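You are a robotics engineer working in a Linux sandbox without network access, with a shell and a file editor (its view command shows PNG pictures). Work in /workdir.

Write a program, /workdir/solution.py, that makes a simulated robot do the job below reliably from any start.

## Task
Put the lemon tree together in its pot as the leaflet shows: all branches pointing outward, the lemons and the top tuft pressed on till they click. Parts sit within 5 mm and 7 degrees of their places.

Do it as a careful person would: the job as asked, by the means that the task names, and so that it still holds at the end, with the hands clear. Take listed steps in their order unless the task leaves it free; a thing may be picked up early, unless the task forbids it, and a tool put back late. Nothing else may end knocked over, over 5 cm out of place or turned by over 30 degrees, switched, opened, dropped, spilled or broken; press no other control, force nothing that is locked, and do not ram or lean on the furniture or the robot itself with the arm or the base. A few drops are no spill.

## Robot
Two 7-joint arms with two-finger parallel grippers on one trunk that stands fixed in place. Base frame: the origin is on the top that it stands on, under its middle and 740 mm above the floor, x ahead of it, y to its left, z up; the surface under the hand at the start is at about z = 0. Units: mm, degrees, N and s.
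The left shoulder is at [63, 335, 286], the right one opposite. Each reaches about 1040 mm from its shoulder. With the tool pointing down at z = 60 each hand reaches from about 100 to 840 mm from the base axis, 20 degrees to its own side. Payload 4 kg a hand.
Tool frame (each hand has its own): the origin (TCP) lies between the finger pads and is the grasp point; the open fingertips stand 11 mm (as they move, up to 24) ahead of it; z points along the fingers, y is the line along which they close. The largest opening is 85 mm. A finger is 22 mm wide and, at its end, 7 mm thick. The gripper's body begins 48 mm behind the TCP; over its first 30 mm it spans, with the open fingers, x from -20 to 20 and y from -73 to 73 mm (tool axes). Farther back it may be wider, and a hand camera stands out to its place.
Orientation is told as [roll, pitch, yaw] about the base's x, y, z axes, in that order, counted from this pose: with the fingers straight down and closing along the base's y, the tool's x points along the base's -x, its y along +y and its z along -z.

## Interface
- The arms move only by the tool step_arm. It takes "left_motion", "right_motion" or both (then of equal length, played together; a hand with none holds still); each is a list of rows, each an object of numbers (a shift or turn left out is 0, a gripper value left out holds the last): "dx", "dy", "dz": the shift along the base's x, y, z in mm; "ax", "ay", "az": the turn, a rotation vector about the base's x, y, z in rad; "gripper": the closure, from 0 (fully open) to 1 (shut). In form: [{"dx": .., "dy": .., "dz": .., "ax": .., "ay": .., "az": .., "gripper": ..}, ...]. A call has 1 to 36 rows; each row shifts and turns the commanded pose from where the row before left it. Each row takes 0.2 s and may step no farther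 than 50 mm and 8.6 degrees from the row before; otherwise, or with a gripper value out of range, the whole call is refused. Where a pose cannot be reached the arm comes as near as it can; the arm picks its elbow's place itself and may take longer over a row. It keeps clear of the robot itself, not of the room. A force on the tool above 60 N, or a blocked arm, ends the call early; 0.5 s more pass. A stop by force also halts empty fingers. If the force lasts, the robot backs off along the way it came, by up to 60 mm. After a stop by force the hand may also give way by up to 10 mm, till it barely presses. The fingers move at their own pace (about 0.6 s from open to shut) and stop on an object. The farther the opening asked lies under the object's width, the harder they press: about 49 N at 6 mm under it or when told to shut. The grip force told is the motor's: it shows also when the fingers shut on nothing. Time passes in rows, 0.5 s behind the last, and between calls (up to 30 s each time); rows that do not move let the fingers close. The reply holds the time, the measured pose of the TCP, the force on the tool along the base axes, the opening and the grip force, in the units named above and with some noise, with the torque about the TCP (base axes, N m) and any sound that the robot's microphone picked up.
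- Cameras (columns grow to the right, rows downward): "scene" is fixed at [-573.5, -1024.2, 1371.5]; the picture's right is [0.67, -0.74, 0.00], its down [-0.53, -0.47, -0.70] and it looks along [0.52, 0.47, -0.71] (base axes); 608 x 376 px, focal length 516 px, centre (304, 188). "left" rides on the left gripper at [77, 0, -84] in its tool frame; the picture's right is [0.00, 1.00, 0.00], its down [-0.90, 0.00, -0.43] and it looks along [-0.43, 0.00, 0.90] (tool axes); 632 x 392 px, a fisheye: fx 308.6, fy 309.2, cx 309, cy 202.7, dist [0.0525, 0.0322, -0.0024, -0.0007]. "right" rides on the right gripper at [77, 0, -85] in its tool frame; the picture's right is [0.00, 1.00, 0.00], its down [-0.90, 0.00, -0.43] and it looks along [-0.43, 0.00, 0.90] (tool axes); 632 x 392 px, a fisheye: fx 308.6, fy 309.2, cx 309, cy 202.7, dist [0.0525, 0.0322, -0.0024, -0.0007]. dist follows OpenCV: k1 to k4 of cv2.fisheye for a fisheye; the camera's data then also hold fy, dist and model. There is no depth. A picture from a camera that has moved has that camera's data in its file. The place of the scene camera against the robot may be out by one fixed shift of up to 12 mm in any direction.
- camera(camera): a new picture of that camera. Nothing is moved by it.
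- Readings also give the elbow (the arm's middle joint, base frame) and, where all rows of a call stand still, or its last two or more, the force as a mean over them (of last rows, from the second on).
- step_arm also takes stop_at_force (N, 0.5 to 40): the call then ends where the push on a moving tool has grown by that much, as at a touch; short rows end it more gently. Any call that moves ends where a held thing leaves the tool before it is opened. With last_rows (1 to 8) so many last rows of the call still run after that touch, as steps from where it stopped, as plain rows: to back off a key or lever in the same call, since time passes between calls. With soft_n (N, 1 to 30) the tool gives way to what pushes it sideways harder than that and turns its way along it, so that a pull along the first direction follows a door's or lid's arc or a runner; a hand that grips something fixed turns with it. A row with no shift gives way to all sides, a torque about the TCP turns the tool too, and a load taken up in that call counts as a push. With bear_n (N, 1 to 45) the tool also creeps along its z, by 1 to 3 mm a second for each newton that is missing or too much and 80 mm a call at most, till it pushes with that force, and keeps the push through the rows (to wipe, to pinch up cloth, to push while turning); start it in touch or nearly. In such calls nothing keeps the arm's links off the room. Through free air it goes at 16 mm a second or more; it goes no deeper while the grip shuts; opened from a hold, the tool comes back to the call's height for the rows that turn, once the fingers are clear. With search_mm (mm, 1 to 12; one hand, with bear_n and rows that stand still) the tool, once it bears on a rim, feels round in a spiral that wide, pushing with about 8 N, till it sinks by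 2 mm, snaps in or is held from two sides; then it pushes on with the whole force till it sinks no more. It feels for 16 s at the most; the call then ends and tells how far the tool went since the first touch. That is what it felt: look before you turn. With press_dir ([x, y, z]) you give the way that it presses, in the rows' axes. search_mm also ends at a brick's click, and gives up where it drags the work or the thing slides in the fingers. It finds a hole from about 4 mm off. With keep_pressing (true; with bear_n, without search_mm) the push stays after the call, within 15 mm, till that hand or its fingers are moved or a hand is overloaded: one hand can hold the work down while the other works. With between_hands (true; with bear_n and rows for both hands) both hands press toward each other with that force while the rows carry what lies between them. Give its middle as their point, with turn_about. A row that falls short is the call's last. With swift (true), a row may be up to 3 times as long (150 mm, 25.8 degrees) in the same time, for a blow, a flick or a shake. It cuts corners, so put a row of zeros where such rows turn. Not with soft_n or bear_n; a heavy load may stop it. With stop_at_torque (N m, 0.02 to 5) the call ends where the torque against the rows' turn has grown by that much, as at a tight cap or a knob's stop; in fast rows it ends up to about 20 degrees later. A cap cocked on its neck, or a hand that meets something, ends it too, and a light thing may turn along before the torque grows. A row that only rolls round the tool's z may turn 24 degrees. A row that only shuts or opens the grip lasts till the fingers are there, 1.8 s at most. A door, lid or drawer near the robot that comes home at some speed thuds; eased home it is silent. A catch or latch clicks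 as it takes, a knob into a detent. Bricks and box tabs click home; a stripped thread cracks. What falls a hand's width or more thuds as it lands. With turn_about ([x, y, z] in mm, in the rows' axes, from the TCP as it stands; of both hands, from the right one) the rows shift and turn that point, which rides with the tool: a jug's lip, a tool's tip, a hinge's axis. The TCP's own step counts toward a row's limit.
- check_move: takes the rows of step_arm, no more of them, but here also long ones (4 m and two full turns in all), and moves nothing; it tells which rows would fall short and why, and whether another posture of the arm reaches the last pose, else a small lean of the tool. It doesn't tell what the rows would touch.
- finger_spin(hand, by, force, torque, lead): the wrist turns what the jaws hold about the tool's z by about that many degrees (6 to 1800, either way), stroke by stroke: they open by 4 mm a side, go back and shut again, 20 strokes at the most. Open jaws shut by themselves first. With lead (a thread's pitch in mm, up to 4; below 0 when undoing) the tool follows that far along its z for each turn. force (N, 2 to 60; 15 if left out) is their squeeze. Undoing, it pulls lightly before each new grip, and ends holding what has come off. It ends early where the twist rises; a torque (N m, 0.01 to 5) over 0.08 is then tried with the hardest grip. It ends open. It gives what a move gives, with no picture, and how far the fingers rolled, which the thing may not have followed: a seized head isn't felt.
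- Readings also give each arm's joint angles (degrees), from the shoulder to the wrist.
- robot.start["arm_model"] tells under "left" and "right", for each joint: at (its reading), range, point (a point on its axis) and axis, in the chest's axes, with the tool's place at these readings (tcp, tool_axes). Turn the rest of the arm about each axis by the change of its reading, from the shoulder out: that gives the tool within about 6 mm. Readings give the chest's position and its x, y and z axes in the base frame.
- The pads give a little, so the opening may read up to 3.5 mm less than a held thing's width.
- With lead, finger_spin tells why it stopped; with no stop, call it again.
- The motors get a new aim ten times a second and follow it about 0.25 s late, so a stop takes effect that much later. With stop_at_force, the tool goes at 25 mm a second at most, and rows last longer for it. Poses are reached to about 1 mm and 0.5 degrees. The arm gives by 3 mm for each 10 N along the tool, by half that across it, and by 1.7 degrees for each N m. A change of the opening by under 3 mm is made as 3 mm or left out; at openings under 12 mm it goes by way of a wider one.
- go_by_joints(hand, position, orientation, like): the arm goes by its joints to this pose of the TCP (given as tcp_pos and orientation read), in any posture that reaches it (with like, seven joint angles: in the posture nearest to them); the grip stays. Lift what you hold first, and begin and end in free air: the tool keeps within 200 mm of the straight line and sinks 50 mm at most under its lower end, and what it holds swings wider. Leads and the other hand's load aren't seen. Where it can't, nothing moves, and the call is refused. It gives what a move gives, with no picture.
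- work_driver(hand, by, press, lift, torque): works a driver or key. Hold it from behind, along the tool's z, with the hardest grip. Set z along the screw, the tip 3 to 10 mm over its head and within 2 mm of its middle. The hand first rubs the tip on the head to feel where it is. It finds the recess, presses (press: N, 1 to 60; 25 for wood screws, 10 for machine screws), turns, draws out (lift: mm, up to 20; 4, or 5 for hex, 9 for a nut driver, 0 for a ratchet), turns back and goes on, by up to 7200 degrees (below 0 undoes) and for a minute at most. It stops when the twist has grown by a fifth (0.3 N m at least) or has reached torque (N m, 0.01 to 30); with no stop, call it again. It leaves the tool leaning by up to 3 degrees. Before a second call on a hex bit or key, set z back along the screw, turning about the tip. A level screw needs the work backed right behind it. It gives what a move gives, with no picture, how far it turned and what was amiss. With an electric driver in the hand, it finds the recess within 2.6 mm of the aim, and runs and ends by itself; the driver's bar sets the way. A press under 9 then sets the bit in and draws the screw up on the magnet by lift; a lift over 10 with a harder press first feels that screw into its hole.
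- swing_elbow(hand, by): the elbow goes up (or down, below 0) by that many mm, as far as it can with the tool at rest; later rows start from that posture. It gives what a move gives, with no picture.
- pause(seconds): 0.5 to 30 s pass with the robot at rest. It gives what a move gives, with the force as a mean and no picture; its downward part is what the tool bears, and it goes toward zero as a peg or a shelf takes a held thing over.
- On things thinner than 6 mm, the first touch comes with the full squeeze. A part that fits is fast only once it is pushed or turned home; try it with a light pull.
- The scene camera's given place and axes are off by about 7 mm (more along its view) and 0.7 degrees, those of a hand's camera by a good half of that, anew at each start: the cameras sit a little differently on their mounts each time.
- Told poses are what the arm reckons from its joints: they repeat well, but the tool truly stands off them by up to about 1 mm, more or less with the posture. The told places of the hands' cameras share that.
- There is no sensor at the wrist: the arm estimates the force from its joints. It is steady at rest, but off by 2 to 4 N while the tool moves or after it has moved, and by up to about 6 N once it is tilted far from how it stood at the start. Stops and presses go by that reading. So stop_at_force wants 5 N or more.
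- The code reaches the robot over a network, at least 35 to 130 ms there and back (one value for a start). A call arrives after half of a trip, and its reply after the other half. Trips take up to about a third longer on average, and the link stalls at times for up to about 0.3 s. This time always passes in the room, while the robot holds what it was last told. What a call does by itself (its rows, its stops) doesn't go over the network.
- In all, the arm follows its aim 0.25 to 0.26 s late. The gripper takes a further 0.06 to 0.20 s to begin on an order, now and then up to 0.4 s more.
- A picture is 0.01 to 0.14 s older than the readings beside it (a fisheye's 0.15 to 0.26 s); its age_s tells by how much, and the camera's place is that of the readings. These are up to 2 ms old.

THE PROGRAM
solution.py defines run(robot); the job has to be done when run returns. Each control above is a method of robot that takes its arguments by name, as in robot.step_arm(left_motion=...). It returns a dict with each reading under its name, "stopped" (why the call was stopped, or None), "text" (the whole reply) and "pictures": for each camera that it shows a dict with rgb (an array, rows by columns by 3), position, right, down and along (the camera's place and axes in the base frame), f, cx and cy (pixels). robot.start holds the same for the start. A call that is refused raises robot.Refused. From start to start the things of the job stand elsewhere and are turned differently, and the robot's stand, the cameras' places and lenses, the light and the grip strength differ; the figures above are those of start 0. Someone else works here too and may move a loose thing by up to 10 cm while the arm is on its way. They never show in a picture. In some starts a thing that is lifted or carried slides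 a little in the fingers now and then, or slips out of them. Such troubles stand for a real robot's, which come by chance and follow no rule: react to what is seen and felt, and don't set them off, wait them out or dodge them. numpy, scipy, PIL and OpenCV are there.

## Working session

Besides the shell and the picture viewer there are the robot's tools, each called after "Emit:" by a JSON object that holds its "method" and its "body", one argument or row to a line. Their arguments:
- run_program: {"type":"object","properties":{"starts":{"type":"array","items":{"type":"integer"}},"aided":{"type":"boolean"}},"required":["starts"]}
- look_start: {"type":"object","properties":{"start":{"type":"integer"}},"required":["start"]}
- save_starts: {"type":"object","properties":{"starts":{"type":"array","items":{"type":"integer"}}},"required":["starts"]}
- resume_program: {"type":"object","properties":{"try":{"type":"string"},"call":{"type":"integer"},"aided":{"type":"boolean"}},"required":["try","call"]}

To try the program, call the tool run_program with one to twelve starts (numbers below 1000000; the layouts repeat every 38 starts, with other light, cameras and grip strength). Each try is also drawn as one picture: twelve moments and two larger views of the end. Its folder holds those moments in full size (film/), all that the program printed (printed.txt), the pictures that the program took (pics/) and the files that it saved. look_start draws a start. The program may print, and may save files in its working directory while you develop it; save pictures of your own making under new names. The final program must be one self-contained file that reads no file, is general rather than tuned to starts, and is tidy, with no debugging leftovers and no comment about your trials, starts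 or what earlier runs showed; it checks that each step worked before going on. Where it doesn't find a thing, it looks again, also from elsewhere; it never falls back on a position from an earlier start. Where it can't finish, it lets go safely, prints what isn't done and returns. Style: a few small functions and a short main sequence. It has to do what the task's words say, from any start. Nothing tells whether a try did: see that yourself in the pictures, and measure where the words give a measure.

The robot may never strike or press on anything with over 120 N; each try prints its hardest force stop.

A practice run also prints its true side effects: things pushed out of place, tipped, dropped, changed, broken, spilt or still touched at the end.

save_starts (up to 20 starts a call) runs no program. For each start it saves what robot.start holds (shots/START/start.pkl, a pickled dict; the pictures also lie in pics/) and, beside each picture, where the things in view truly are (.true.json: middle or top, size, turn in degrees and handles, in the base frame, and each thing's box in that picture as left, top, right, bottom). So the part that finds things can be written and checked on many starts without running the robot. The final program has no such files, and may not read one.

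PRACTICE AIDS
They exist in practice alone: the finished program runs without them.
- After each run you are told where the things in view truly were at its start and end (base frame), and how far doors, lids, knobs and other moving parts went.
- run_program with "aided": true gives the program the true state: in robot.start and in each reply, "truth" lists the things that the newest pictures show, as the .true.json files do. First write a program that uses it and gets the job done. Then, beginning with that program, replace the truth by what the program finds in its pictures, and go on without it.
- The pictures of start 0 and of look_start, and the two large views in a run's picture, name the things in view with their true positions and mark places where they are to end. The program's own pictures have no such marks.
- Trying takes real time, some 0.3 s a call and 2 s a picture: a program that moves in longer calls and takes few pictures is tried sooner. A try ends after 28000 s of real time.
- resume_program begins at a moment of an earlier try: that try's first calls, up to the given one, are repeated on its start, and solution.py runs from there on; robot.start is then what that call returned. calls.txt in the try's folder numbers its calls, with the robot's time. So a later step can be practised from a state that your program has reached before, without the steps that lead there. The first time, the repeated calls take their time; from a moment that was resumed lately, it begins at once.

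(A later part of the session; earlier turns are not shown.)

View /workdir/runs/022_start37/film.png

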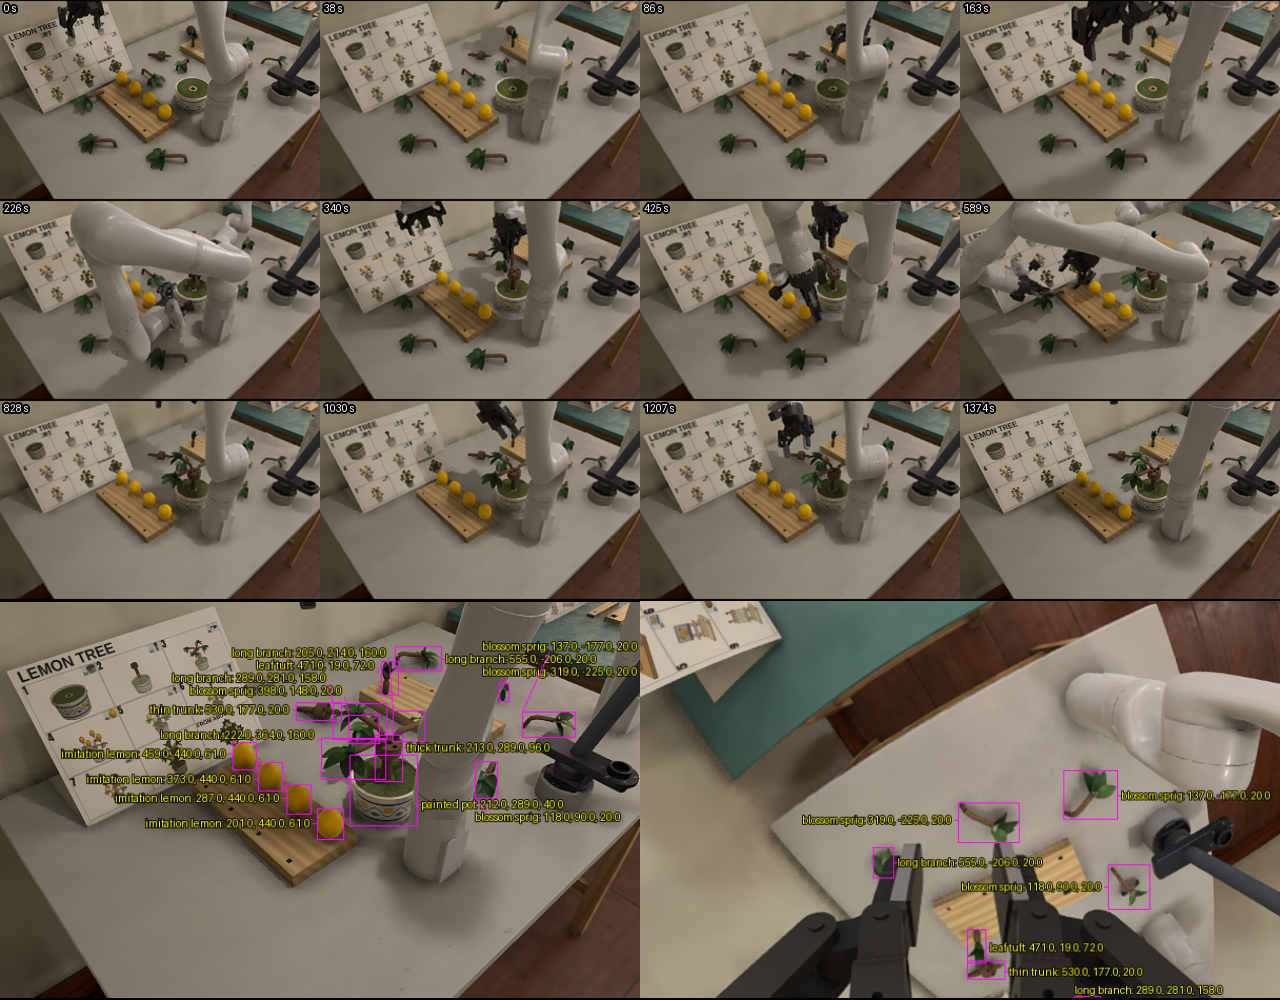

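```bash
cd /workdir && cp solution.py tmp/solution_022.py && rm -rf tmp/src_022 && cp -r src tmp/src_022; ls runs/022_start37 | head; wc -l runs/022_start37/calls.txt; head -c 1500 runs/022_start37/calls.txt; cat t34.py
```

```text
calls.txt
film
film.png
pics
printed.txt
solution.py
703 runs/022_start37/calls.txt
1 1.1 s pause
2 1.1 s camera
3 2.2 s pause
4 2.3 s camera
5 4.8 s go_by_joints
6 5.9 s pause
7 6.0 s camera
8 10.8 s go_by_joints
9 11.9 s pause
10 11.9 s camera
11 15.2 s go_by_joints
12 16.2 s pause
13 16.3 s camera
14 18.8 s go_by_joints
15 19.9 s pause
16 19.9 s camera
17 22.1 s go_by_joints
18 23.1 s pause
19 23.2 s camera
20 26.1 s go_by_joints
21 27.2 s pause
22 27.2 s camera
23 28.5 s go_by_joints
24 29.6 s pause
25 29.6 s camera
26 31.3 s go_by_joints
27 32.3 s pause
28 32.4 s camera
29 35.6 s go_by_joints
30 37.8 s go_by_joints
31 38.9 s pause
32 38.9 s camera
33 40.3 s go_by_joints
34 41.3 s pause
35 41.4 s camera
36 43.8 s go_by_joints
37 44.9 s pause
38 45.0 s camera
39 46.9 s go_by_joints
40 48.0 s pause
41 48.1 s camera
42 49.7 s go_by_joints
43 50.7 s pause
44 50.8 s camera
45 53.1 s go_by_joints
46 54.1 s pause
47 54.2 s camera
48 56.7 s go_by_joints
49 57.7 s pause
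50 57.8 s camera
51 60.0 s go_by_joints
52 61.0 s pause
53 61.1 s camera
54 62.4 s go_by_joints
55 63.5 s pause
56 63.5 s camera
57 80.6 s go_by_joints
58 81.7 s pause
59 81.7 s camera
60 84.5 s go_by_joints
61 85.5 s pause
62 85.6 s camera
63 88.8 s go_by_joints
64 94.0 s go_by_joints
65 95.0 s pause
66 95.1 s camera
67 97.7 s go_by_joints
68 101.8 s go_by_joints
69 102.8 s pause
70 102.9 s camera
71 105.3 s go_by_joints
72 107.0 s go_by_joints
73 108.1 s pause
74 108.1 s camera
75 111.2 s go_by_joints
76 113.8 s go_by_joints
77 118.4 s go_by_joints
78 119.5 s pause
79 119.5 s camera
80 153.2 s gfrom rs import *
np.set_printoptions(precision=1,suppress=True,linewidth=170)
run,start,a,b=map(int,sys.argv[1:5])
log=unpickle_all(rundir(run,start)+'/log.pkl')
for n in range(a,b+1):
    name,kw,r=log[n]
    if isinstance(r,str): print(n,name,'REFUSED'); continue
    if name=='camera': print(n,'camera',kw); continue
    if name=='pause': continue
    h=kw.get('hand') or ('left' if 'left_motion' in kw else 'right')
    k={x:(np.round(v,0) if x!='hand' else v) for x,v in kw.items() if 'motion' not in x and x!='orientation'}
    if name=='step_arm': m=kw[h+'_motion']; k['rows']=(len(m),{x:round(v*len(m),2) for x,v in m[0].items() if abs(v)>1e-3})
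    print(n,name,h,k,'->',r[h+'_tcp_pos'],r[h+'_joint angles'] if name!='step_arm' else '','F',r[h+'_contact_force'],r[h+'_grip_width'],(r['stopped'] or '')[:40],r.get('heard') or '')
```

```bash
cd /workdir && cat src/s65_plan.py; cat src/s10_kin.py
```

```text
from s60_look import *


# ---------------------------------------------------------------- grasps and seats

# Where a part may be held: middle, axis, width and cost.
HOLDS = {"thick trunk": [((0, 0, 66.5), Z, 47.5, 0), ((0, 0, 26), Z, 21, 0.5)],
         "thin trunk": [((0, 0, 54.7), Z, 41.6, 0), ((0, 0, 80), Z, 12.2, 1), ((0, 0, 14), Z, 15.3, 1)],
         "branch": [((x, 0, 34), X, 11.2, abs(x - 24) / 20) for x in (16, 24, 34, 44)],
         "sprig": [((14, 0, 41.1), (0.88, 0, 0.47), 9.5, 0.6), ((21, 0, 44.2), (0.93, 0, 0.37), 9.5, 0),
                   ((29, 0, 47.1), (0.95, 0, 0.32), 9.5, 0.3)],
         "lemon": [((0, 0, 29), Z, 44.6, 0)],
         "tuft": [((0, 0, 16), Z, 15.8, 0)]}
# The square pegs serve as holds while a part passes from hand to hand.
PEGS = {"thick trunk": ((0, 0, -18), Z, 14, 0), "thin trunk": ((0, 0, -9), Z, 10, 0),
        "branch": ((0, 0, 11), Z, 7.8, 0), "sprig": ((0, 0, 11), Z, 7.8, 0)}
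UPRIGHT = {"branch": turn(Y, 8), "sprig": turn(Y, 20)}
OPENING = 16
HOVER = 11
ANY_TURN = turn(Z, np.arange(0, 360, 30))
# What takes a part, the part's frames there, and how deep it goes in.
SEATS = {"thick trunk": ("pot", quarter_turns(POT_SOCKET), 33.5),
         "branch": ("thick trunk", BRANCH_SOCKETS @ shift(-20 * Z), 20),
         "lemon": ("branch", LEMON_SEAT @ ANY_TURN, 12.8),
         "thin trunk": ("thick trunk", quarter_turns(THIN_SOCKET @ shift(2.3 * Z)), 19.7),
         "tuft": ("thin trunk", TUFT_SEAT @ ANY_TURN, 14),
         "sprig": ("thin trunk", SPRIG_SOCKETS @ shift(-20 * Z), 20)}
Goal = collections.namedtuple("Goal", "owner frame cost")
Grasps = collections.namedtuple("Grasps", "frames widths costs by_peg")


def finger_room(surface, tools, width):
    """For each tool pose, the least gap between the hand at this opening and a surface."""
    balls = carry(tools, hand_balls(width))
    return (surface.query(balls[..., :3], distance_upper_bound=25)[0] - balls[..., 3]).min(-1)


@functools.cache
def grasps(kind):
    """Tool poses in a part's frame that hold it and touch it nowhere else."""
    surface, rows = cKDTree(SHAPES[kind].points), []
    for hold in filter(None, [*HOLDS[kind], PEGS.get(kind)]):
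        middle, axis, width, cost = hold
        by_peg = hold is PEGS.get(kind)
        fine = kind == "sprig" and not by_peg
        roll, pitch = (v.ravel() for v in np.meshgrid(np.arange(0, 360, 15), np.arange(0, 360, 7.5 if fine else 15)))
        around = frame_from(axis, Y, middle) @ turn(Z, roll) @ turn(Y, pitch)
        # A peg or a curved stem that is gripped askew rolls flat between the pads.
        skew = abs(wrap(roll, 90)) / 15 * (by_peg or kind in UPRIGHT)
        edgewise = (abs(wrap(roll, 180)) > 45) * (kind in UPRIGHT and not by_peg)
        for bite, shallow in ((15, 0), (8, 1), (4.5, 3))[:2 + (width < 16)]:
            frames = around @ shift((bite - finger_tip(width)) * Z)
            good = skew < (1.5 if kind in UPRIGHT else 0.5)
            for opening, back, need in ((3, 0, -0.5), (OPENING, 0, 3), (OPENING, 14, 3), (OPENING, 28, 3)):
                good[good] = finger_room(surface, frames[good] @ shift(-back * Z), width + opening) > need
            costs = (cost + shallow + 2 * skew + 1.5 * edgewise)[good]
            rows.append((frames[good], np.full(len(costs), width), costs, np.full(len(costs), by_peg)))
    return Grasps(*map(np.concatenate, zip(*rows)))


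def seats(cell, kind):
    """The free places for a part on the tree."""
    host, frames, _ = SEATS[kind]
    taken = [thing.frame[:3, 3] for thing in cell.seated(kind)]
    return [Goal(owner, frame, 0) for owner in cell.all(host) if owner.seat or host == "pot" for frame in frames
            if all(np.linalg.norm((owner.frame @ frame)[:3, 3] - place) > 12 for place in taken)]


def spots(cell, part):
    """Free places on the table for a part: upright, as it lay before or, at worst, as it is held."""
    low, high = table_of(cell.things)
    places = np.stack(np.meshgrid(np.arange(180, 541, 20), np.arange(-480, 481, 20), 0.0), -1).reshape(-1, 3)
    taken = [apply(thing.frame, thing.shape.points) for thing in cell.things if not thing.hand]
    taken += [apply(cell.all("pot")[0].frame, ring(150)),
              *(apply(shift(arm.shoulder), ring(80)) for arm in cell.arms.values())]
    room = cKDTree(np.concatenate(taken)[:, :2]).query(places[:, :2])[0]
    room = np.minimum(room, np.minimum(places - low, high - places)[:, 1] - 30)
    order, goals = np.argsort(-room), []
    tilts = [(part.lay if part.hand else part.frame, 3)] + ([(UPRIGHT[part.kind], 0)] if part.kind in UPRIGHT else [])
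    tilts += [(turn(Y, lean) @ pose(DOWN) @ part.frame, 12) for lean in (0, -35, 35) if part.hand]
    for tilt, cost in tilts:
        points, drop = apply(tilt, part.shape.points), 0
        if part.hand:
            fingers = carry(tilt @ inv(part.frame), hand_balls(cell.width(part.hand) + OPENING))
            drop = max(0, points[:, 2].min() - (fingers[:, 2] - fingers[:, 3]).min() + 1)
        grounded = shift(-np.r_[points[:, :2].mean(0), points[:, 2].min() - drop]) @ tilt
        goals += [Goal(None, frame, cost + drop + frame[0, 2] + 200 / max(room[i], 20))
                  for i in order[np.sort(thin_out(places[order], 150))[:3]]
                  for frame in shift(places[i]) @ ANY_TURN @ grounded]
    return goals


def goal_pose(goal):
    return goal.owner.frame @ goal.frame if goal.owner else goal.frame


def pick_path(tool):
    """The tool's poses for a pick: waiting above, backed off, gripping, lifted."""
    backed = tool @ shift(-30 * Z)
    return np.stack([shift(30 * Z) @ backed, backed, tool, shift(55 * Z) @ tool], -3)


def pass_path(tool):
    """The tool's poses as it takes a part from the other hand or leaves it there: waiting, backed off, gripping."""
    return tool @ shift(np.outer([-65, -30, 0], Z))


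def place_path(kind, goal, grasp):
    """The tool's poses for a placing: waiting, hovering, letting go, backed off, away."""
    frame = goal_pose(goal)
    if goal.owner:
        hover = frame @ shift((SEATS[kind][2] + HOVER) * Z)
        waiting = hover @ shift((28, 0, 12) if kind == "sprig" else (0, 0, 30))
    else:
        hover, waiting = shift(20 * Z) @ frame, shift(55 * Z) @ frame
    backed = frame @ grasp @ shift(-30 * Z)
    away = shift(15 * Z) @ backed @ shift(-25 * Z)
    return np.stack([waiting @ grasp, hover @ grasp, frame @ grasp, backed, away], -3)


# ---------------------------------------------------------------- planning a part's way to its seat

PASS_COST = 6
Pick = collections.namedtuple("Pick", "cost part hand grasp width postures")
Place = collections.namedtuple("Place", "cost goal postures")
Drag = collections.namedtuple("Drag", "cost hand width path postures")
Take = collections.namedtuple("Take", "cost grasp width")


def cheapest(plans):
    return min(filter(None, plans), key=lambda plan: plan.cost, default=None)


def path_gap(space, path, width):
    """The least gap around the opened hand along a path."""
    halves = pose(path[1:, :3, :3], (path[1:, :3, 3] + path[:-1, :3, 3]) / 2)
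    return space.gap(carry(np.r_[path, halves], hand_balls(width + OPENING)), 10).min()


def crowding(gaps, need):
    return np.where(gaps > need, 12 / np.maximum(gaps, 1) - 1.2, np.inf)


def rough_costs(cell, hand, tools):
    """What the best posture for each tool pose costs, with a dislike of a hand that lies flat and of what was tried."""
    batches = np.array_split(tools, len(tools) // 1000 + 1)
    costs = np.concatenate([posture_costs(cell.arms[hand], batch)[1].min(1) for batch in batches])
    for tool in (tool for by, tool in cell.tried if by == hand):
        costs += 3 * (abs(tools - tool)[:, :3] < (0.4, 0.4, 0.4, 15)).all((1, 2))
    return costs + 4 * (tools[:, 2, 2] + 1) ** 2


class Placing:
    """Ways for a hand that holds a part to put it at one of these goals."""

    def __init__(self, cell, part, goals, need):
        self.cell, self.kind, self.goals, self.need = cell, part.kind, goals, need
        self.space, self.targets = cell.space("left", [part], alone=True), np.array([goal_pose(goal) for goal in goals])

    def costs(self, hand, frames):
        tools = (self.targets @ frames[:, None]).reshape(-1, 4, 4)
        return rough_costs(self.cell, hand, tools).reshape(len(frames), -1) + [goal.cost for goal in self.goals]

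    def guess(self, hand, rows):
        """What the first few of these grasps will cost at least."""
        known, costs = grasps(self.kind), np.full(len(rows), np.inf)
        first = np.flatnonzero(~known.by_peg[rows] | (self.goals[0].owner is None))[:max(60, 6000 // len(self.goals))]
        if len(first):
            costs[first] = self.costs(hand, known.frames[rows[first]]).min(1)
        return costs

    def plan(self, hand, grasp, width, tries=12):
        # A sprig that is squeezed edgewise has its peg bent askew.
        if self.kind == "sprig" and self.goals[0].owner and abs(grasp[1, 1]) < 0.9:
            return None
        rough, best = self.costs(hand, grasp[None])[0], None
        for i in lowest(rough, tries):
            if best and best.cost <= rough[i]:
                break
            path = place_path(self.kind, self.goals[i], grasp)
            cost = rough[i] + crowding(path_gap(self.space, path, width), self.need)
            if cost < (best.cost if best else np.inf):
                found = clear_posture(self.cell.arms[hand], self.space, path, self.cell.joints(hand))
                best = Place(cost, self.goals[i], found[0]) if found else best
        return best


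class Passing:
    """Ways for a hand to give a part to the other, which then places it or gives it back in a better grasp."""

    def __init__(self, placing):
        self.kind, self.known, self.takes = placing.kind, grasps(placing.kind), {}
        frames, widths, costs, by_peg = self.known
        rows = np.argsort(costs + 4 * (frames[:, 2, 2] + 1) ** 2)
        for hand in HANDS:
            bounds = costs[rows] + placing.guess(hand, rows)
            plans = ((i, placing.plan(hand, frames[i], widths[i])) for i in rows[lowest(bounds, 90)])
            takes = (Take(costs[i] + plan.cost, frames[i], widths[i]) for i, plan in plans if plan)
            self.takes[hand] = sorted(takes, key=lambda take: take.cost)[:40]
        spare = np.flatnonzero(by_peg & (costs == 0))[::2]
        onward = {hand: [(i, self.plan(hand, frames[i], widths[i])) for i in spare] for hand in HANDS}
        for hand in HANDS:
            self.takes[hand] += [Take(plan.cost, frames[i], widths[i]) for i, plan in onward[hand] if plan]

    def guess(self, hand, rows):
        return PASS_COST + 1.5 * ~self.known.by_peg[rows]

    def options(self, hand, grasp, width, tried=()):
        """Yields the grasps by which the other hand can take the part from this one, the best first."""
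        giver, options = carry(grasp @ shift(np.outer([0, -20], Z)), bulky_hand(width)).reshape(-1, 4), []
        for take in self.takes[other(hand)]:
            room = ball_gap(carry(take.grasp, bulky_hand(take.width)), giver)
            if room > 3:
                again = 3 * sum(sum(apart(take.grasp, earlier)) < 25 for earlier in tried)
                options.append(take._replace(cost=PASS_COST + take.cost + again + crowding(min(room, 10), 3)))
        surface = cKDTree(apply(grasp @ squeeze(self.kind) @ inv(grasp), SHAPES[self.kind].points), balanced_tree=False)
        for take in sorted(options, key=lambda take: take.cost):
            if finger_room(surface, take.grasp @ shift(np.outer([0, -14, -28], Z)), take.width + OPENING).min() > 2.5:
                yield take

    def plan(self, hand, grasp, width):
        return next(self.options(hand, grasp, width), None)


@functools.cache
def bulky_hand(width):
    """The opened hand, with room to spare around its body."""
    balls = hand_balls(width + OPENING)
    return balls + np.outer(balls[:, 2] < -60, (0, 0, 0, 7))


def best_pick(cell, part, onward, need):
    """The best way for either hand to pick a part up so that it can then go on in this way; or None."""
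    frames, widths, costs, _ = grasps(part.kind)
    space, tools, choices, best = cell.space("left", [part], alone=True), part.frame @ frames, [], None
    costs = np.where(tools[:, 2, 2] < 0.1, costs, np.inf)
    for width in np.unique(widths[np.isfinite(costs)]):
        rows = np.isfinite(costs) & (widths == width)
        costs[rows] += crowding(space.gap(carry(tools[rows], hand_balls(width + OPENING)), 10), need)
    usable = np.flatnonzero(np.isfinite(costs))
    for hand in HANDS if len(usable) else ():
        picking = costs[usable] + rough_costs(cell, hand, tools[usable])
        order = lowest(picking)
        picking, rows = picking[order], usable[order]
        choices += [(a + b, a, i, hand) for a, b, i in zip(picking, onward.guess(hand, rows), rows)]
    for bound, cost, i, hand in sorted(choices)[:200]:
        if bound + 0.3 >= (best.cost if best else np.inf):
            break
        path = pick_path(tools[i])
        roomy = path_gap(space, path, widths[i]) > need
        found = roomy and clear_posture(cell.arms[hand], space, path, cell.joints(hand))
        plan = found and onward.plan(hand, frames[i], widths[i])
        if plan:
            best = cheapest([best, Pick(cost + plan.cost, part, hand, frames[i], widths[i], found[0])])
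    return best


def pick_for_seat(cell, parts, need):
    """The best pick of one of these parts that leads to a seat, at once or by way of the other hand."""
    goals = seats(cell, parts[0].kind)
    best = cheapest(best_pick(cell, part, Placing(cell, part, goals, need), need) for part in parts)
    if best and best.cost < PASS_COST + 3:
        return best
    passing = Passing(Placing(cell, parts[0], goals, need))
    return cheapest([best, *(best_pick(cell, part, passing, need) for part in parts)])


def pick_for_spot(cell, parts, need):
    """The best pick of one of these parts that leads to a free spot on the table."""
    return cheapest(best_pick(cell, part, Placing(cell, part, spots(cell, part), need), need) for part in parts)


def pinches(points, space, rng, count=40000):
    """Yields tool poses and openings at which the fingers get round some of these points, and not askew."""
    along = rng.normal(size=(count, 3)) - Z
    across = np.cross(along, Z) * rng.normal(size=(count, 1)) + 0.15 * rng.normal(size=(count, 3))
    for near in frame_from(along, across, np.maximum(rng.choice(points, count), (-1e4, -1e4, 12)))[along[:, 2] < 0]:
        x, y, z = apply(inv(near), points).T
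        inner, outer = (y[(abs(x) < 8 + more) & (z < 2 + more) & (z > -28)] for more in (0, 5))
        if len(inner) > 12 and 5 < np.ptp(outer) < min(85 - OPENING, np.ptp(inner) + 3):
            width = np.ptp(outer)
            tool = near @ shift([0, outer.min() + width / 2, 6 - finger_tip(width)])
            roomy = space.gap(carry(tool, hand_balls(width + OPENING)), 5) > 1
            if roomy and path_gap(space, pass_path(tool), width) > 1:
                yield tool, width


def plan_drag(cell, part):
    """The best of some ways to pinch a part anywhere and draw it toward open ground; or None."""
    around, everything = (cell.space("left", without, alone=True) for without in ([part], []))
    low, high = table_of(cell.things)
    strokes, drags = [], []
    for way, rise in itertools.product(ring(1), (6, 36)):
        moves, end = shift(np.outer([20, 45, 70, 100], way) + rise * Z), part.middle() * (1, 1, 0) + 100 * way + 100 * Z
        on_table = (end > low + 50).all() and (end < high - 30).all()
        if on_table and around.gap(carry(moves @ part.frame, part.shape.balls)).min() > 0.5:
            strokes.append((rise / 20 - around.gap(np.r_[end, 0][None], 100) / 10, moves))
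    for tool, width in itertools.islice(pinches(apply(part.frame, part.shape.points), everything, cell.rng), 40):
        for cost, moves in sorted(strokes, key=lambda stroke: stroke[0]):
            path = np.r_[pass_path(tool), moves @ tool, pass_path(moves[-1] @ tool)[:1]]
            if path_gap(around, path[2:], width) > 1:
                found = {h: clear_posture(cell.arms[h], everything, path, cell.joints(h)) for h in HANDS}
                drags += [Drag(cost + found[h][1], h, width, path, found[h][0]) for h in HANDS if found[h]]
                break
    return cheapest(drags)


def arms_gap(cell, postures):
    """The least gap between either arm's links and the whole other arm, over their postures."""
    links = {hand: link_balls(cell.arms[hand], postures[hand])[0] for hand in HANDS}
    return min(ball_gap(links[other(hand)], cell.body(hand, postures[hand]).reshape(-1, 4)).min() for hand in HANDS)


def meeting(cell, hand, takes):
    """Where the hands meet for one of these takes: the giver's postures and the taker's pick."""
    part, taker, count = cell.held(hand), other(hand), 2000
    space = cell.space(hand, alone=True)
    for take in takes:
        turns = Rotation.random(count, cell.rng).as_matrix()
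        frames = pose(turns, cell.rng.uniform((200, -300, 180), (520, 300, 450), (count, 3)))
        tools = {hand: frames @ inv(part.frame), taker: frames @ take.grasp}
        costs = sum(posture_costs(cell.arms[h], tools[h], cell.joints(h))[1].min(1) for h in HANDS)
        costs += frames[:, 2, 3] / 150
        for i in lowest(costs, 80):
            paths = {hand: pass_path(tools[hand][i])[::-1], taker: pass_path(tools[taker][i])}
            if min(space.gap(carry(paths[h], cell.load(h))).min() for h in HANDS) < 39:
                continue
            found = {h: clear_posture(cell.arms[h], space, paths[h], cell.joints(h)) for h in HANDS}
            if all(found.values()) and arms_gap(cell, {h: found[h][0] for h in HANDS}) > 30:
                return found[hand][0], Pick(take.cost, part, taker, take.grasp, take.width, found[taker][0])
    raise Setback(f"no place to pass the {part.kind} on")
from s00_geom import *


# ---------------------------------------------------------------- arm kinematics

def euler_zyz(rot, sign):
    """Angles a, b, c with rot = Rz(a) Ry(b) Rz(c), where b has the given sign."""
    return (np.arctan2(sign * rot[..., 1, 2], sign * rot[..., 0, 2]),
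            sign * np.arccos(np.clip(rot[..., 2, 2], -1, 1)),
            np.arctan2(sign * rot[..., 2, 1], -sign * rot[..., 2, 0]))


class Arm:
    """Forward and inverse kinematics of one arm; joint angles are in rad."""

    def __init__(self, model, chest):
        self.limits = np.radians(model["range"])
        self.points, self.axes, back = [], [], shift(chest)
        for point, axis, at in zip(np.array(model["point"]), unit(model["axis"]), model["at"]):
            self.points.append(apply(back, point))
            self.axes.append(back[:3, :3] @ axis)
            back = back @ shift(point) @ turn(axis, -at) @ shift(-point)
        self.tool = back @ frame_from(model["tool_axes"][2], model["tool_axes"][1], model["tcp"])
        self.points, self.axes = np.array(self.points), np.array(self.axes)
        self.signs = np.sign(self.axes.sum(1))
        self.shoulder = np.r_[self.points[0, :2], self.points[1, 2]]
        self.upper, self.fore, self.hand = np.diff(np.r_[self.points[[1, 3, 5], 2], self.tool[2, 3]])

    def chain(self, q):
        """Joint points, joint axes and the tool's pose."""
        rot, pos, points, axes = np.eye(3), np.zeros(q.shape[:-1] + (3,)), [], []
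        for i, (point, axis) in enumerate(zip(self.points, self.axes)):
            cross = np.cross(np.eye(3), axis)
            angle = q[..., i, None, None]
            points.append(rot @ point + pos)
            rot = rot @ (np.eye(3) + np.sin(angle) * cross + (1 - np.cos(angle)) * (cross @ cross))
            axes.append(rot @ axis)
            pos = points[-1] - rot @ point
        return np.stack(points, -2), np.stack(axes, -2), pose(rot, pos) @ self.tool

    def polish(self, q, target, rounds=3):
        """The postures next to q that reach the targets, and how far they stay off."""
        for _ in range(rounds):
            points, axes, tool = self.chain(q)
            step, twist = gap(tool, target)
            jac = np.concatenate([np.cross(axes, tool[..., None, :3, 3] - points) / 300, axes], -1)
            miss = np.concatenate([step / 300, twist], -1)[..., None]
            q = q + (jac @ np.linalg.solve(np.swapaxes(jac, -1, -2) @ jac + 1e-4 * np.eye(6), miss))[..., 0]
        mm, degrees = apart(self.chain(q)[2], target)
        return q, mm + degrees

    def postures(self, targets, swivels=np.arange(-90, 91, 15)):
        """For n tool poses, (n, m, 7) postures that about reach them; NaN where none does."""
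        reach = (targets[:, :3, 3] - self.hand * targets[:, :3, 2] - self.shoulder)[:, None]
        length = np.linalg.norm(reach, axis=-1)
        with np.errstate(invalid="ignore"):
            bend = np.arccos((length ** 2 - self.upper ** 2 - self.fore ** 2) / (2 * self.upper * self.fore))
        rise = np.nan_to_num(np.arctan2(self.fore * np.sin(bend), self.upper + self.fore * np.cos(bend)))
        along = unit(reach)
        side = unit(np.cross(Z, along))
        angle = np.radians(swivels)[None, :, None]
        hinge = np.cos(angle) * side + np.sin(angle) * np.cross(along, side)
        limb = np.cos(rise)[..., None] * along + np.sin(rise)[..., None] * np.cross(along, hinge)
        upper = frame_from(limb, hinge)[..., :3, :3]
        fore = upper @ spin(np.nan_to_num(bend)[..., None] * Y)
        wrist = np.swapaxes(fore, -1, -2) @ (targets[:, None, :3, :3] @ self.tool[:3, :3].T)
        found = [np.stack(np.broadcast_arrays(*euler_zyz(upper, a), bend, *euler_zyz(wrist, b)), -1)
                 for a in (1, -1) for b in (1, -1)]
        return np.concatenate(found, 1) * self.signs

    def margin(self, q):
        """Degrees left to the nearest joint limit."""
        room = np.minimum(q - self.limits[:, 0], self.limits[:, 1] - q).min(-1)
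        return np.nan_to_num(np.degrees(room), nan=-99)
```

```bash
cd /workdir && cat exp/devlog.py exp/dev.py; cat nt.sh; cat rs.py; cat sim.py; cat mont.py
```

```text
# ---- development wrapper: logs every call and shot
import pickle, time, traceback, os, builtins, resource
np.set_printoptions(precision=2, suppress=True, linewidth=170)
def _pack(r):
    r = dict(r)
    if r.get('pictures'):
        r['pictures'] = {k: dict(p, rgb=cv2.imencode('.png', np.asarray(p['rgb']))[1]) for k, p in r['pictures'].items()}
    return r
DEV = {}
class Logged:
    def __init__(s, robot):
        s._r, s.start, s.Refused, s.n, s.t = robot, robot.start, robot.Refused, 0, 0
        s.f = open('log.pkl', 'wb'); pickle.dump(('start', {}, _pack(robot.start)), s.f); s.truth = robot.start.get('truth'); s.w0 = time.time(); s.wait = 0
        DEV['robot'] = s
    def __getattr__(s, name):
        def call(**kw):
            s.n += 1; w = time.time()
            try: r = getattr(s._r, name)(**kw)
            except s.Refused as e:
                pickle.dump((name, kw, str(e)), s.f); s.f.flush(); note('REFUSED', name, e); raise
            s.wait += time.time() - w; s.t = r.get('t', s.t)
            pickle.dump((name, kw, _pack(r)), s.f); s.f.flush()
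            if r.get('truth'): s.truth = r['truth']
            if r.get('stopped') and 'as much as was asked' not in r['stopped']: note('  stopped', name, r['stopped'])
            return r
        return call
def _state(things): return [(t.kind, t.frame, t.hand, bool(t.seat)) for t in things]
_snap = Cell.snap
def _logged_snap(cell, hand):
    DEV['cell'] = cell
    shot = _snap(cell, hand); shot.n = cell.robot.n
    with open('shots.pkl', 'ab') as f:
        pickle.dump(dict(n=shot.n, hand=hand, tools=shot.tools, widths={h: cell.width(h) for h in HANDS}, mounts=dict(cell.mounts), truth=cell.robot.truth, whites=dict(cell.whites),
                         things=_state(cell.things), joints={h: cell.joints(h) for h in HANDS}), f)
    return shot
Cell.snap = _logged_snap
def note(*a):
    r = DEV['robot']
    with open('notes.txt', 'a') as f: builtins.print(f"[{r.n} t={r.t:.0f} r={time.time()-r.w0:.0f} c={time.process_time():.0f}]", *a, file=f)
_fit = fit
def fit(shots, free, things, *a, **k):
    import sys
    caller = sys._getframe(1).f_code.co_name
    members = [t for g in free for t in (g if isinstance(g, tuple) else (g,))]
    before = _state(members); _fit(shots, free, things, *a, **k)
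    if caller not in ('find_parts', 'best_fit'):
        DEV['fits'] = DEV.get('fits', -1) + 1
        with open('fits.pkl', 'ab') as f:
            pickle.dump(dict(caller=caller, shots=[s.n for s in shots], shakes=[s.shake for s in shots], before=before, after=_state(members), others=_state([t for t in things if t not in members]), mounts=dict(shots[0].mounts)), f)
        note(f"  fit{DEV['fits']} {caller}", *[f"{t.kind} {apart(b[1], t.frame)[0]:.1f}mm {apart(b[1], t.frame)[1]:.1f}d ag=" + '/'.join(f'{agreement([s], t, things)[0]:.2f}' for s in shots[-3:]) for b, t in list(zip(before, members))[:1 if caller == 'follow_tree' else 2]])
# ---- development hooks around the real run()
print = note
def _truth_near(cell, part):
    name = {'branch': 'long branch', 'sprig': 'blossom sprig', 'lemon': 'imitation lemon', 'tuft': 'leaf tuft'}.get(part.kind, part.kind)
    P = part.shape.points; T = part.placed(cell.tools()); c = apply(T, (P.min(0) + P.max(0)) / 2)
    L = [t for t in cell.robot.truth or [] if t['name'] == name]
    if not L: return ''
    t = min(L, key=lambda t: np.linalg.norm(t['centre'] - c))
    return f"truth d={(t['centre'] - c).round(1)} tilt {t['tilt']}/{np.degrees(np.arccos(np.clip(T[2, 2], -1, 1))):.0f}"
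def _hook(name, before=None, after=None):
    f = globals()[name]
    def g(*a, **k):
        if before: before(*a, **k)
        r = f(*a, **k)
        if after: after(r, *a, **k)
        return r
    globals()[name] = g
def _save(cell, kind):
    T = cell.things; ix = {id(t): i for i, t in enumerate(T)}
    rows = [dict(t.__dict__, shape=None, seat=t.seat and (ix[id(t.seat.owner)], t.seat.frame)) for t in T]
    with open('states.pkl', 'ab') as f:
        pickle.dump(dict(n=cell.robot.n, t=cell.reading['t'], kind=kind, rows=rows, mounts=dict(cell.mounts), whites=cell.whites, corner=cell.corner, tried=cell.tried), f)
def _off(cell, hand, goal):
    part = cell.held(hand); o = off_seat(cell, part, goal)
    return f"off {o[:3, 3].round(1)} tilt {np.degrees(np.arccos(min(1, o[2, 2]))):.1f} F {cell.force(hand)} w {cell.width(hand)} {_truth_near(cell, part)}"
_tilt = lambda T: round(np.degrees(np.arccos(np.clip(-T[2, 2], -1, 1))))
_hook('fetch', lambda cell, kind: (_save(cell, kind), note('== fetch', kind)))
_hook('carry_on', lambda cell, hand, kind: _save(cell, kind))
_hook('shut_in', None, lambda r, cell: r and note('shut in', [(p.kind, p.middle().round()) for p in r]))
_hook('inspect', None, lambda r, cell, part: note(' inspected', part.kind, part.middle().round(), _truth_near(cell, part)))
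_hook('close_on', None, lambda r, cell, p: note(' held', p.hand, f'cost {p.cost:.1f} w {p.width}->{cell.width(p.hand)} tool tilt {_tilt(cell.tool(p.hand))} skew {np.degrees(np.arccos(min(1, abs(p.grasp[1, 1])))):.0f} grip', cell.reading[p.hand + '_grasp_force']))
_hook('pass_on', lambda cell, hand, takes: note('-- pass', hand, round(float(takes[0].cost), 1)))
_hook('check_hold', None, lambda r, cell, hand, shots: None)
_hook('drag_out', lambda cell, part: note('-- drag', part.kind, part.middle().round()))
_hook('find_tree', None, lambda r, cell, shots: note(' tree at', cell.all('pot')[0].frame[:3, 3].round()))
_hook('put_down', lambda cell, hand: note('-- put down', hand))
_hook('mount', lambda cell, hand, p: note('-- mount', hand, f'cost {p.cost:.1f} tool tilt {_tilt(goal_pose(p.goal) @ inv(cell.held(hand).frame))}'))
_hook('aim', None, lambda r, cell, hand, goal: note(' aimed', _off(cell, hand, goal)))
_hook('lower', None, lambda r, cell, hand, goal: note(' lowered', _off(cell, hand, goal)))
_hook('press', lambda *a: DEV.update(peak=0, low=0), lambda r, cell, hand, goal, rest: note(' pressed', cell.held(hand).clicked, f"peak {DEV['peak'] - rest[2]:.0f}", _off(cell, hand, goal)))
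_hook('sits', None, lambda r, cell, part, shots: note(' sits', r, off_seat(cell, part, part.seat)[:3, 3].round(1), f"{np.degrees(np.arccos(min(1, off_seat(cell, part, part.seat)[2, 2]))):.1f}d", _truth_near(cell, part)))
_hook('search_for', lambda cell, t: note('-- search near', t.kind, t.middle().round()), lambda r, cell, t: note(' unseen', unseen_kinds(cell)))
_hook('search_table', lambda cell: note('-- search table'), lambda r, cell: note(' unseen', unseen_kinds(cell)))
_hook('get_to_know', None, lambda r, cell: note('known; unseen', unseen_kinds(cell)))
_hook('watch', None, lambda r, cell, hand, points, shots: len(r) == len(shots) and note('  NO OBSERVER'))
_hook('check_tree', lambda cell: (_save(cell, None), note('== check')))
_find_in_hand = find_in_hand
def find_in_hand(cell, part, shots, slid=True):
    before = part.frame; r = _find_in_hand(cell, part, shots, slid); DEV['fits'] = DEV.get('fits', -1) + 1
    with open('fits.pkl', 'ab') as f:
        pickle.dump(dict(caller='hand', shots=[s.n for s in shots], shakes=[s.shake for s in shots], before=[(part.kind, before, part.hand, False)], after=_state([part]), others=_state([t for t in cell.things if t is not part]), mounts=dict(cell.mounts)), f)
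    note(f"  fit{DEV['fits']} in hand {np.linalg.norm(part.middle() - apply(before, part.shape.points.mean(0))):.1f}mm {apart(before, part.frame)[1]:.1f}d ag={r:.2f}", '/'.join(f'{agreement([s], part, cell.things)[0]:.2f}' for s in shots[-3:]))
    return r
_rows = Cell.rows
def _rows2(cell, hand, rows, **o):
    r = _rows(cell, hand, rows, **o); DEV['peak'] = max(DEV.get('peak', 0), cell.force(hand)[2])
    if 'search_mm' in o: note('  SEARCH', [l for l in cell.reading['text'].split('\n') if not l.startswith(('left', 'right', 'chest', 't:'))])
    if 'thud' in str(cell.reading.get('heard')): note('  HEARD', cell.reading['heard'])
    return r
Cell.rows = _rows2
_run = run
def run(robot):
    robot = Logged(robot)
    try:
        if robot.start['t'] > 5: _resume(robot)
        else: _run(robot)
    except Exception:
        note(traceback.format_exc()); builtins.print('crashed')
    builtins.print(open('notes.txt').readlines()[-1][:200])
def _resume(robot):
    """goes on from the state that the earlier try saved at this moment"""
    import glob
    for p in sorted(glob.glob('/workdir/runs/*/states.pkl'), reverse=True):
        with open(p, 'rb') as f:
            while True:
                try: s = pickle.load(f)
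                except EOFError: s = None; break
                if abs(s['t'] - robot.start['t']) < 1e-3 and s['n']: break
        if s: break
    with open(p.replace('states', 'log'), 'rb') as f: first = pickle.load(f)[2]
    now = robot.start; robot.start = first; cell = Cell(robot); cell.reading = now
    pickle.dump(('first', {}, first), open('first.pkl', 'wb'))
    cell.things = [Thing(r['kind'], r['frame']) for r in s['rows']]
    for t, r in zip(cell.things, s['rows']):
        t.__dict__.update(r, shape=t.shape, seat=r['seat'] and Goal(cell.things[r['seat'][0]], r['seat'][1], 0))
    cell.mounts, cell.whites, cell.corner, cell.tried = s['mounts'], s['whites'], s['corner'], s['tried']
    todo = [kind for kind, count in KIT.items() for _ in range(count - len(cell.seated(kind)))]
    try:
        for kind in todo[:DEV.get('parts', 99)]: add_part(cell, kind)
        if len(todo) <= DEV.get('parts', 99): check_tree(cell)
    except Setback as e: note('Stopping', e)
    finish(cell)
#!/bin/bash
# nt.sh RUN START : notes without routine lines
grep -vE '^\S+ \S+ \S+ \S+ +fit' runs/$(printf %03d $1)_start$2/notes.txt | grep -vE "inspected|aimed|lowered|== fetch|sits True|REFUSED|pressed True|-- mount|-- pass|== check|unseen \[\]| held " | uniq -c -f4 | cut -c1-${3:-170}
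"""offline restore of a Cell at the end (or at call n) of a run"""
from vf import *
import s65_plan as P, sim, time
from s65_plan import *
def restore(run,start,n=None):
    log=unpickle_all(rundir(run,start)+'/log.pkl'); n=n or len(log)-1
    info=[s for s in unpickle_all(rundir(run,start)+'/shots.pkl') if s['n']<=n][-1]
    fake=sim.Fake(start%38 if start%38<20 else 0,P); fake.start=unpack(log[0][2]); cell=Cell(fake)
    cell.reading=fake.r=[l[2] for l in log[:n+1] if isinstance(l[2],dict) and 'left_tcp_pos' in l[2]][-1]
    cell.things=mk(info['things']); cell.mounts=info['mounts']; cell.whites=info['whites']; cell.corner=apply(cell.all('leaflet')[0].frame,WALLS)[:2]
    return cell,log
def draw(cell,extra=(),out='/workdir/v/a.png',at=(350,0,150),span=550):
    ims=[]
    B=np.concatenate([POLE]+[column_balls(a) for a in cell.arms.values()]+[cell.body(h) for h in HANDS])
    for u,v in (((0,-1,0),(-1,0,0)),((0,-1,0),(0,0,-1)),((1,0,0),(0,0,-1))):
        im=np.full((560,560,3),255,np.uint8); s=280/span; f=lambda p:(np.stack([(p-at)@u,(p-at)@v],-1)*s+280).astype(int)
        for t in cell.things:
            if not t.hand:
                p=f(apply(t.frame,t.shape.points)); p=p[((p>=0)&(p<560)).all(1)]; im[p[:,1],p[:,0]]=(0,130,0)
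        for balls,c in [(B,(0,0,255))]+[(e,(255,0,0)) for e in extra]:
            for b,p in zip(balls,f(balls[:,:3])): cv2.circle(im,tuple(map(int,p)),max(1,int(b[3]*s)),c,1)
        ims.append(im)
    grid(ims,3,out)
def restore_state(run,start,n):
    cell,log=restore(run,start,n)
    S=[s for s in unpickle_all(rundir(run,start)+'/states.pkl') if s['n']<=n][-1]
    cell.things=[Thing(r['kind'],r['frame']) for r in S['rows']]
    for t,r in zip(cell.things,S['rows']): t.__dict__.update(r,shape=t.shape,seat=r['seat'] and Goal(cell.things[r['seat'][0]],r['seat'][1],0))
    return cell,log
"""dev: kinematic stand-in for the robot, to try planners offline"""
import pickle, numpy as np
class Refused(Exception): pass
class Fake:
    Refused=Refused
    def __init__(s,k,mod):
        import json,glob
        s.m=mod; s.start=pickle.load(open(f'/workdir/shots/{k}/start.pkl','rb'))
        T={}
        for f in glob.glob(f'/workdir/shots/{k}/pics/*.true.json'):
            for t in json.load(open(f))['things']: T[(t['name'],tuple(t['centre']))]=t
        s.start['truth']=list(T.values()); s.r=dict(s.start); s.r['pictures']={}
        s.arms={h:mod.Arm(s.start['arm_model'][h],s.start['chest position']) for h in mod.HANDS}
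    def set(s,h,q):
        m=s.m; T=s.arms[h].chain(q)[2]; s.r=dict(s.r)
        s.r[h+'_joint angles']=np.degrees(q).tolist(); s.r[h+'_tcp_pos']=T[:3,3].tolist()
        s.r[h+'_orientation']=m.Rotation.from_matrix(T[:3,:3]@m.DOWN).as_euler('xyz',degrees=True).tolist()
    def go_by_joints(s,hand,position,orientation,like):
        dq=np.abs(np.array(like)-s.r[hand+'_joint angles']).max()
        s.set(hand,np.radians(like)); s.r['t']+=.6+dq/18.5; return s.r
    def pause(s,seconds): s.r=dict(s.r); s.r['t']+=seconds+.5; return s.r
    def camera(s,camera): return dict(pictures={camera:s.start['pictures'][camera]},truth=s.start['truth'])
import sys
from PIL import Image, ImageDraw
def mont(out, files, cols=2, sc=1.5, rot=0, crop=None):
    ims=[Image.open(f).convert('RGB') for f in files]
    if crop: ims=[i.crop(crop) for i in ims]
    ims=[i.rotate(rot).resize((int(i.width*sc),int(i.height*sc)),Image.BICUBIC) for i in ims]
    w=max(i.width for i in ims);h=max(i.height for i in ims)
    W=Image.new('RGB',(w*cols,h*((len(ims)+cols-1)//cols)))
    for k,i in enumerate(ims):
        ImageDraw.Draw(i).text((3,3),files[k].split('/')[-1],fill=(255,0,0))
        W.paste(i,(w*(k%cols),h*(k//cols)))
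    W.save(out)
if __name__=='__main__':
    mont(sys.argv[1],sys.argv[5:],int(sys.argv[2]),float(sys.argv[3]),int(sys.argv[4]))
```

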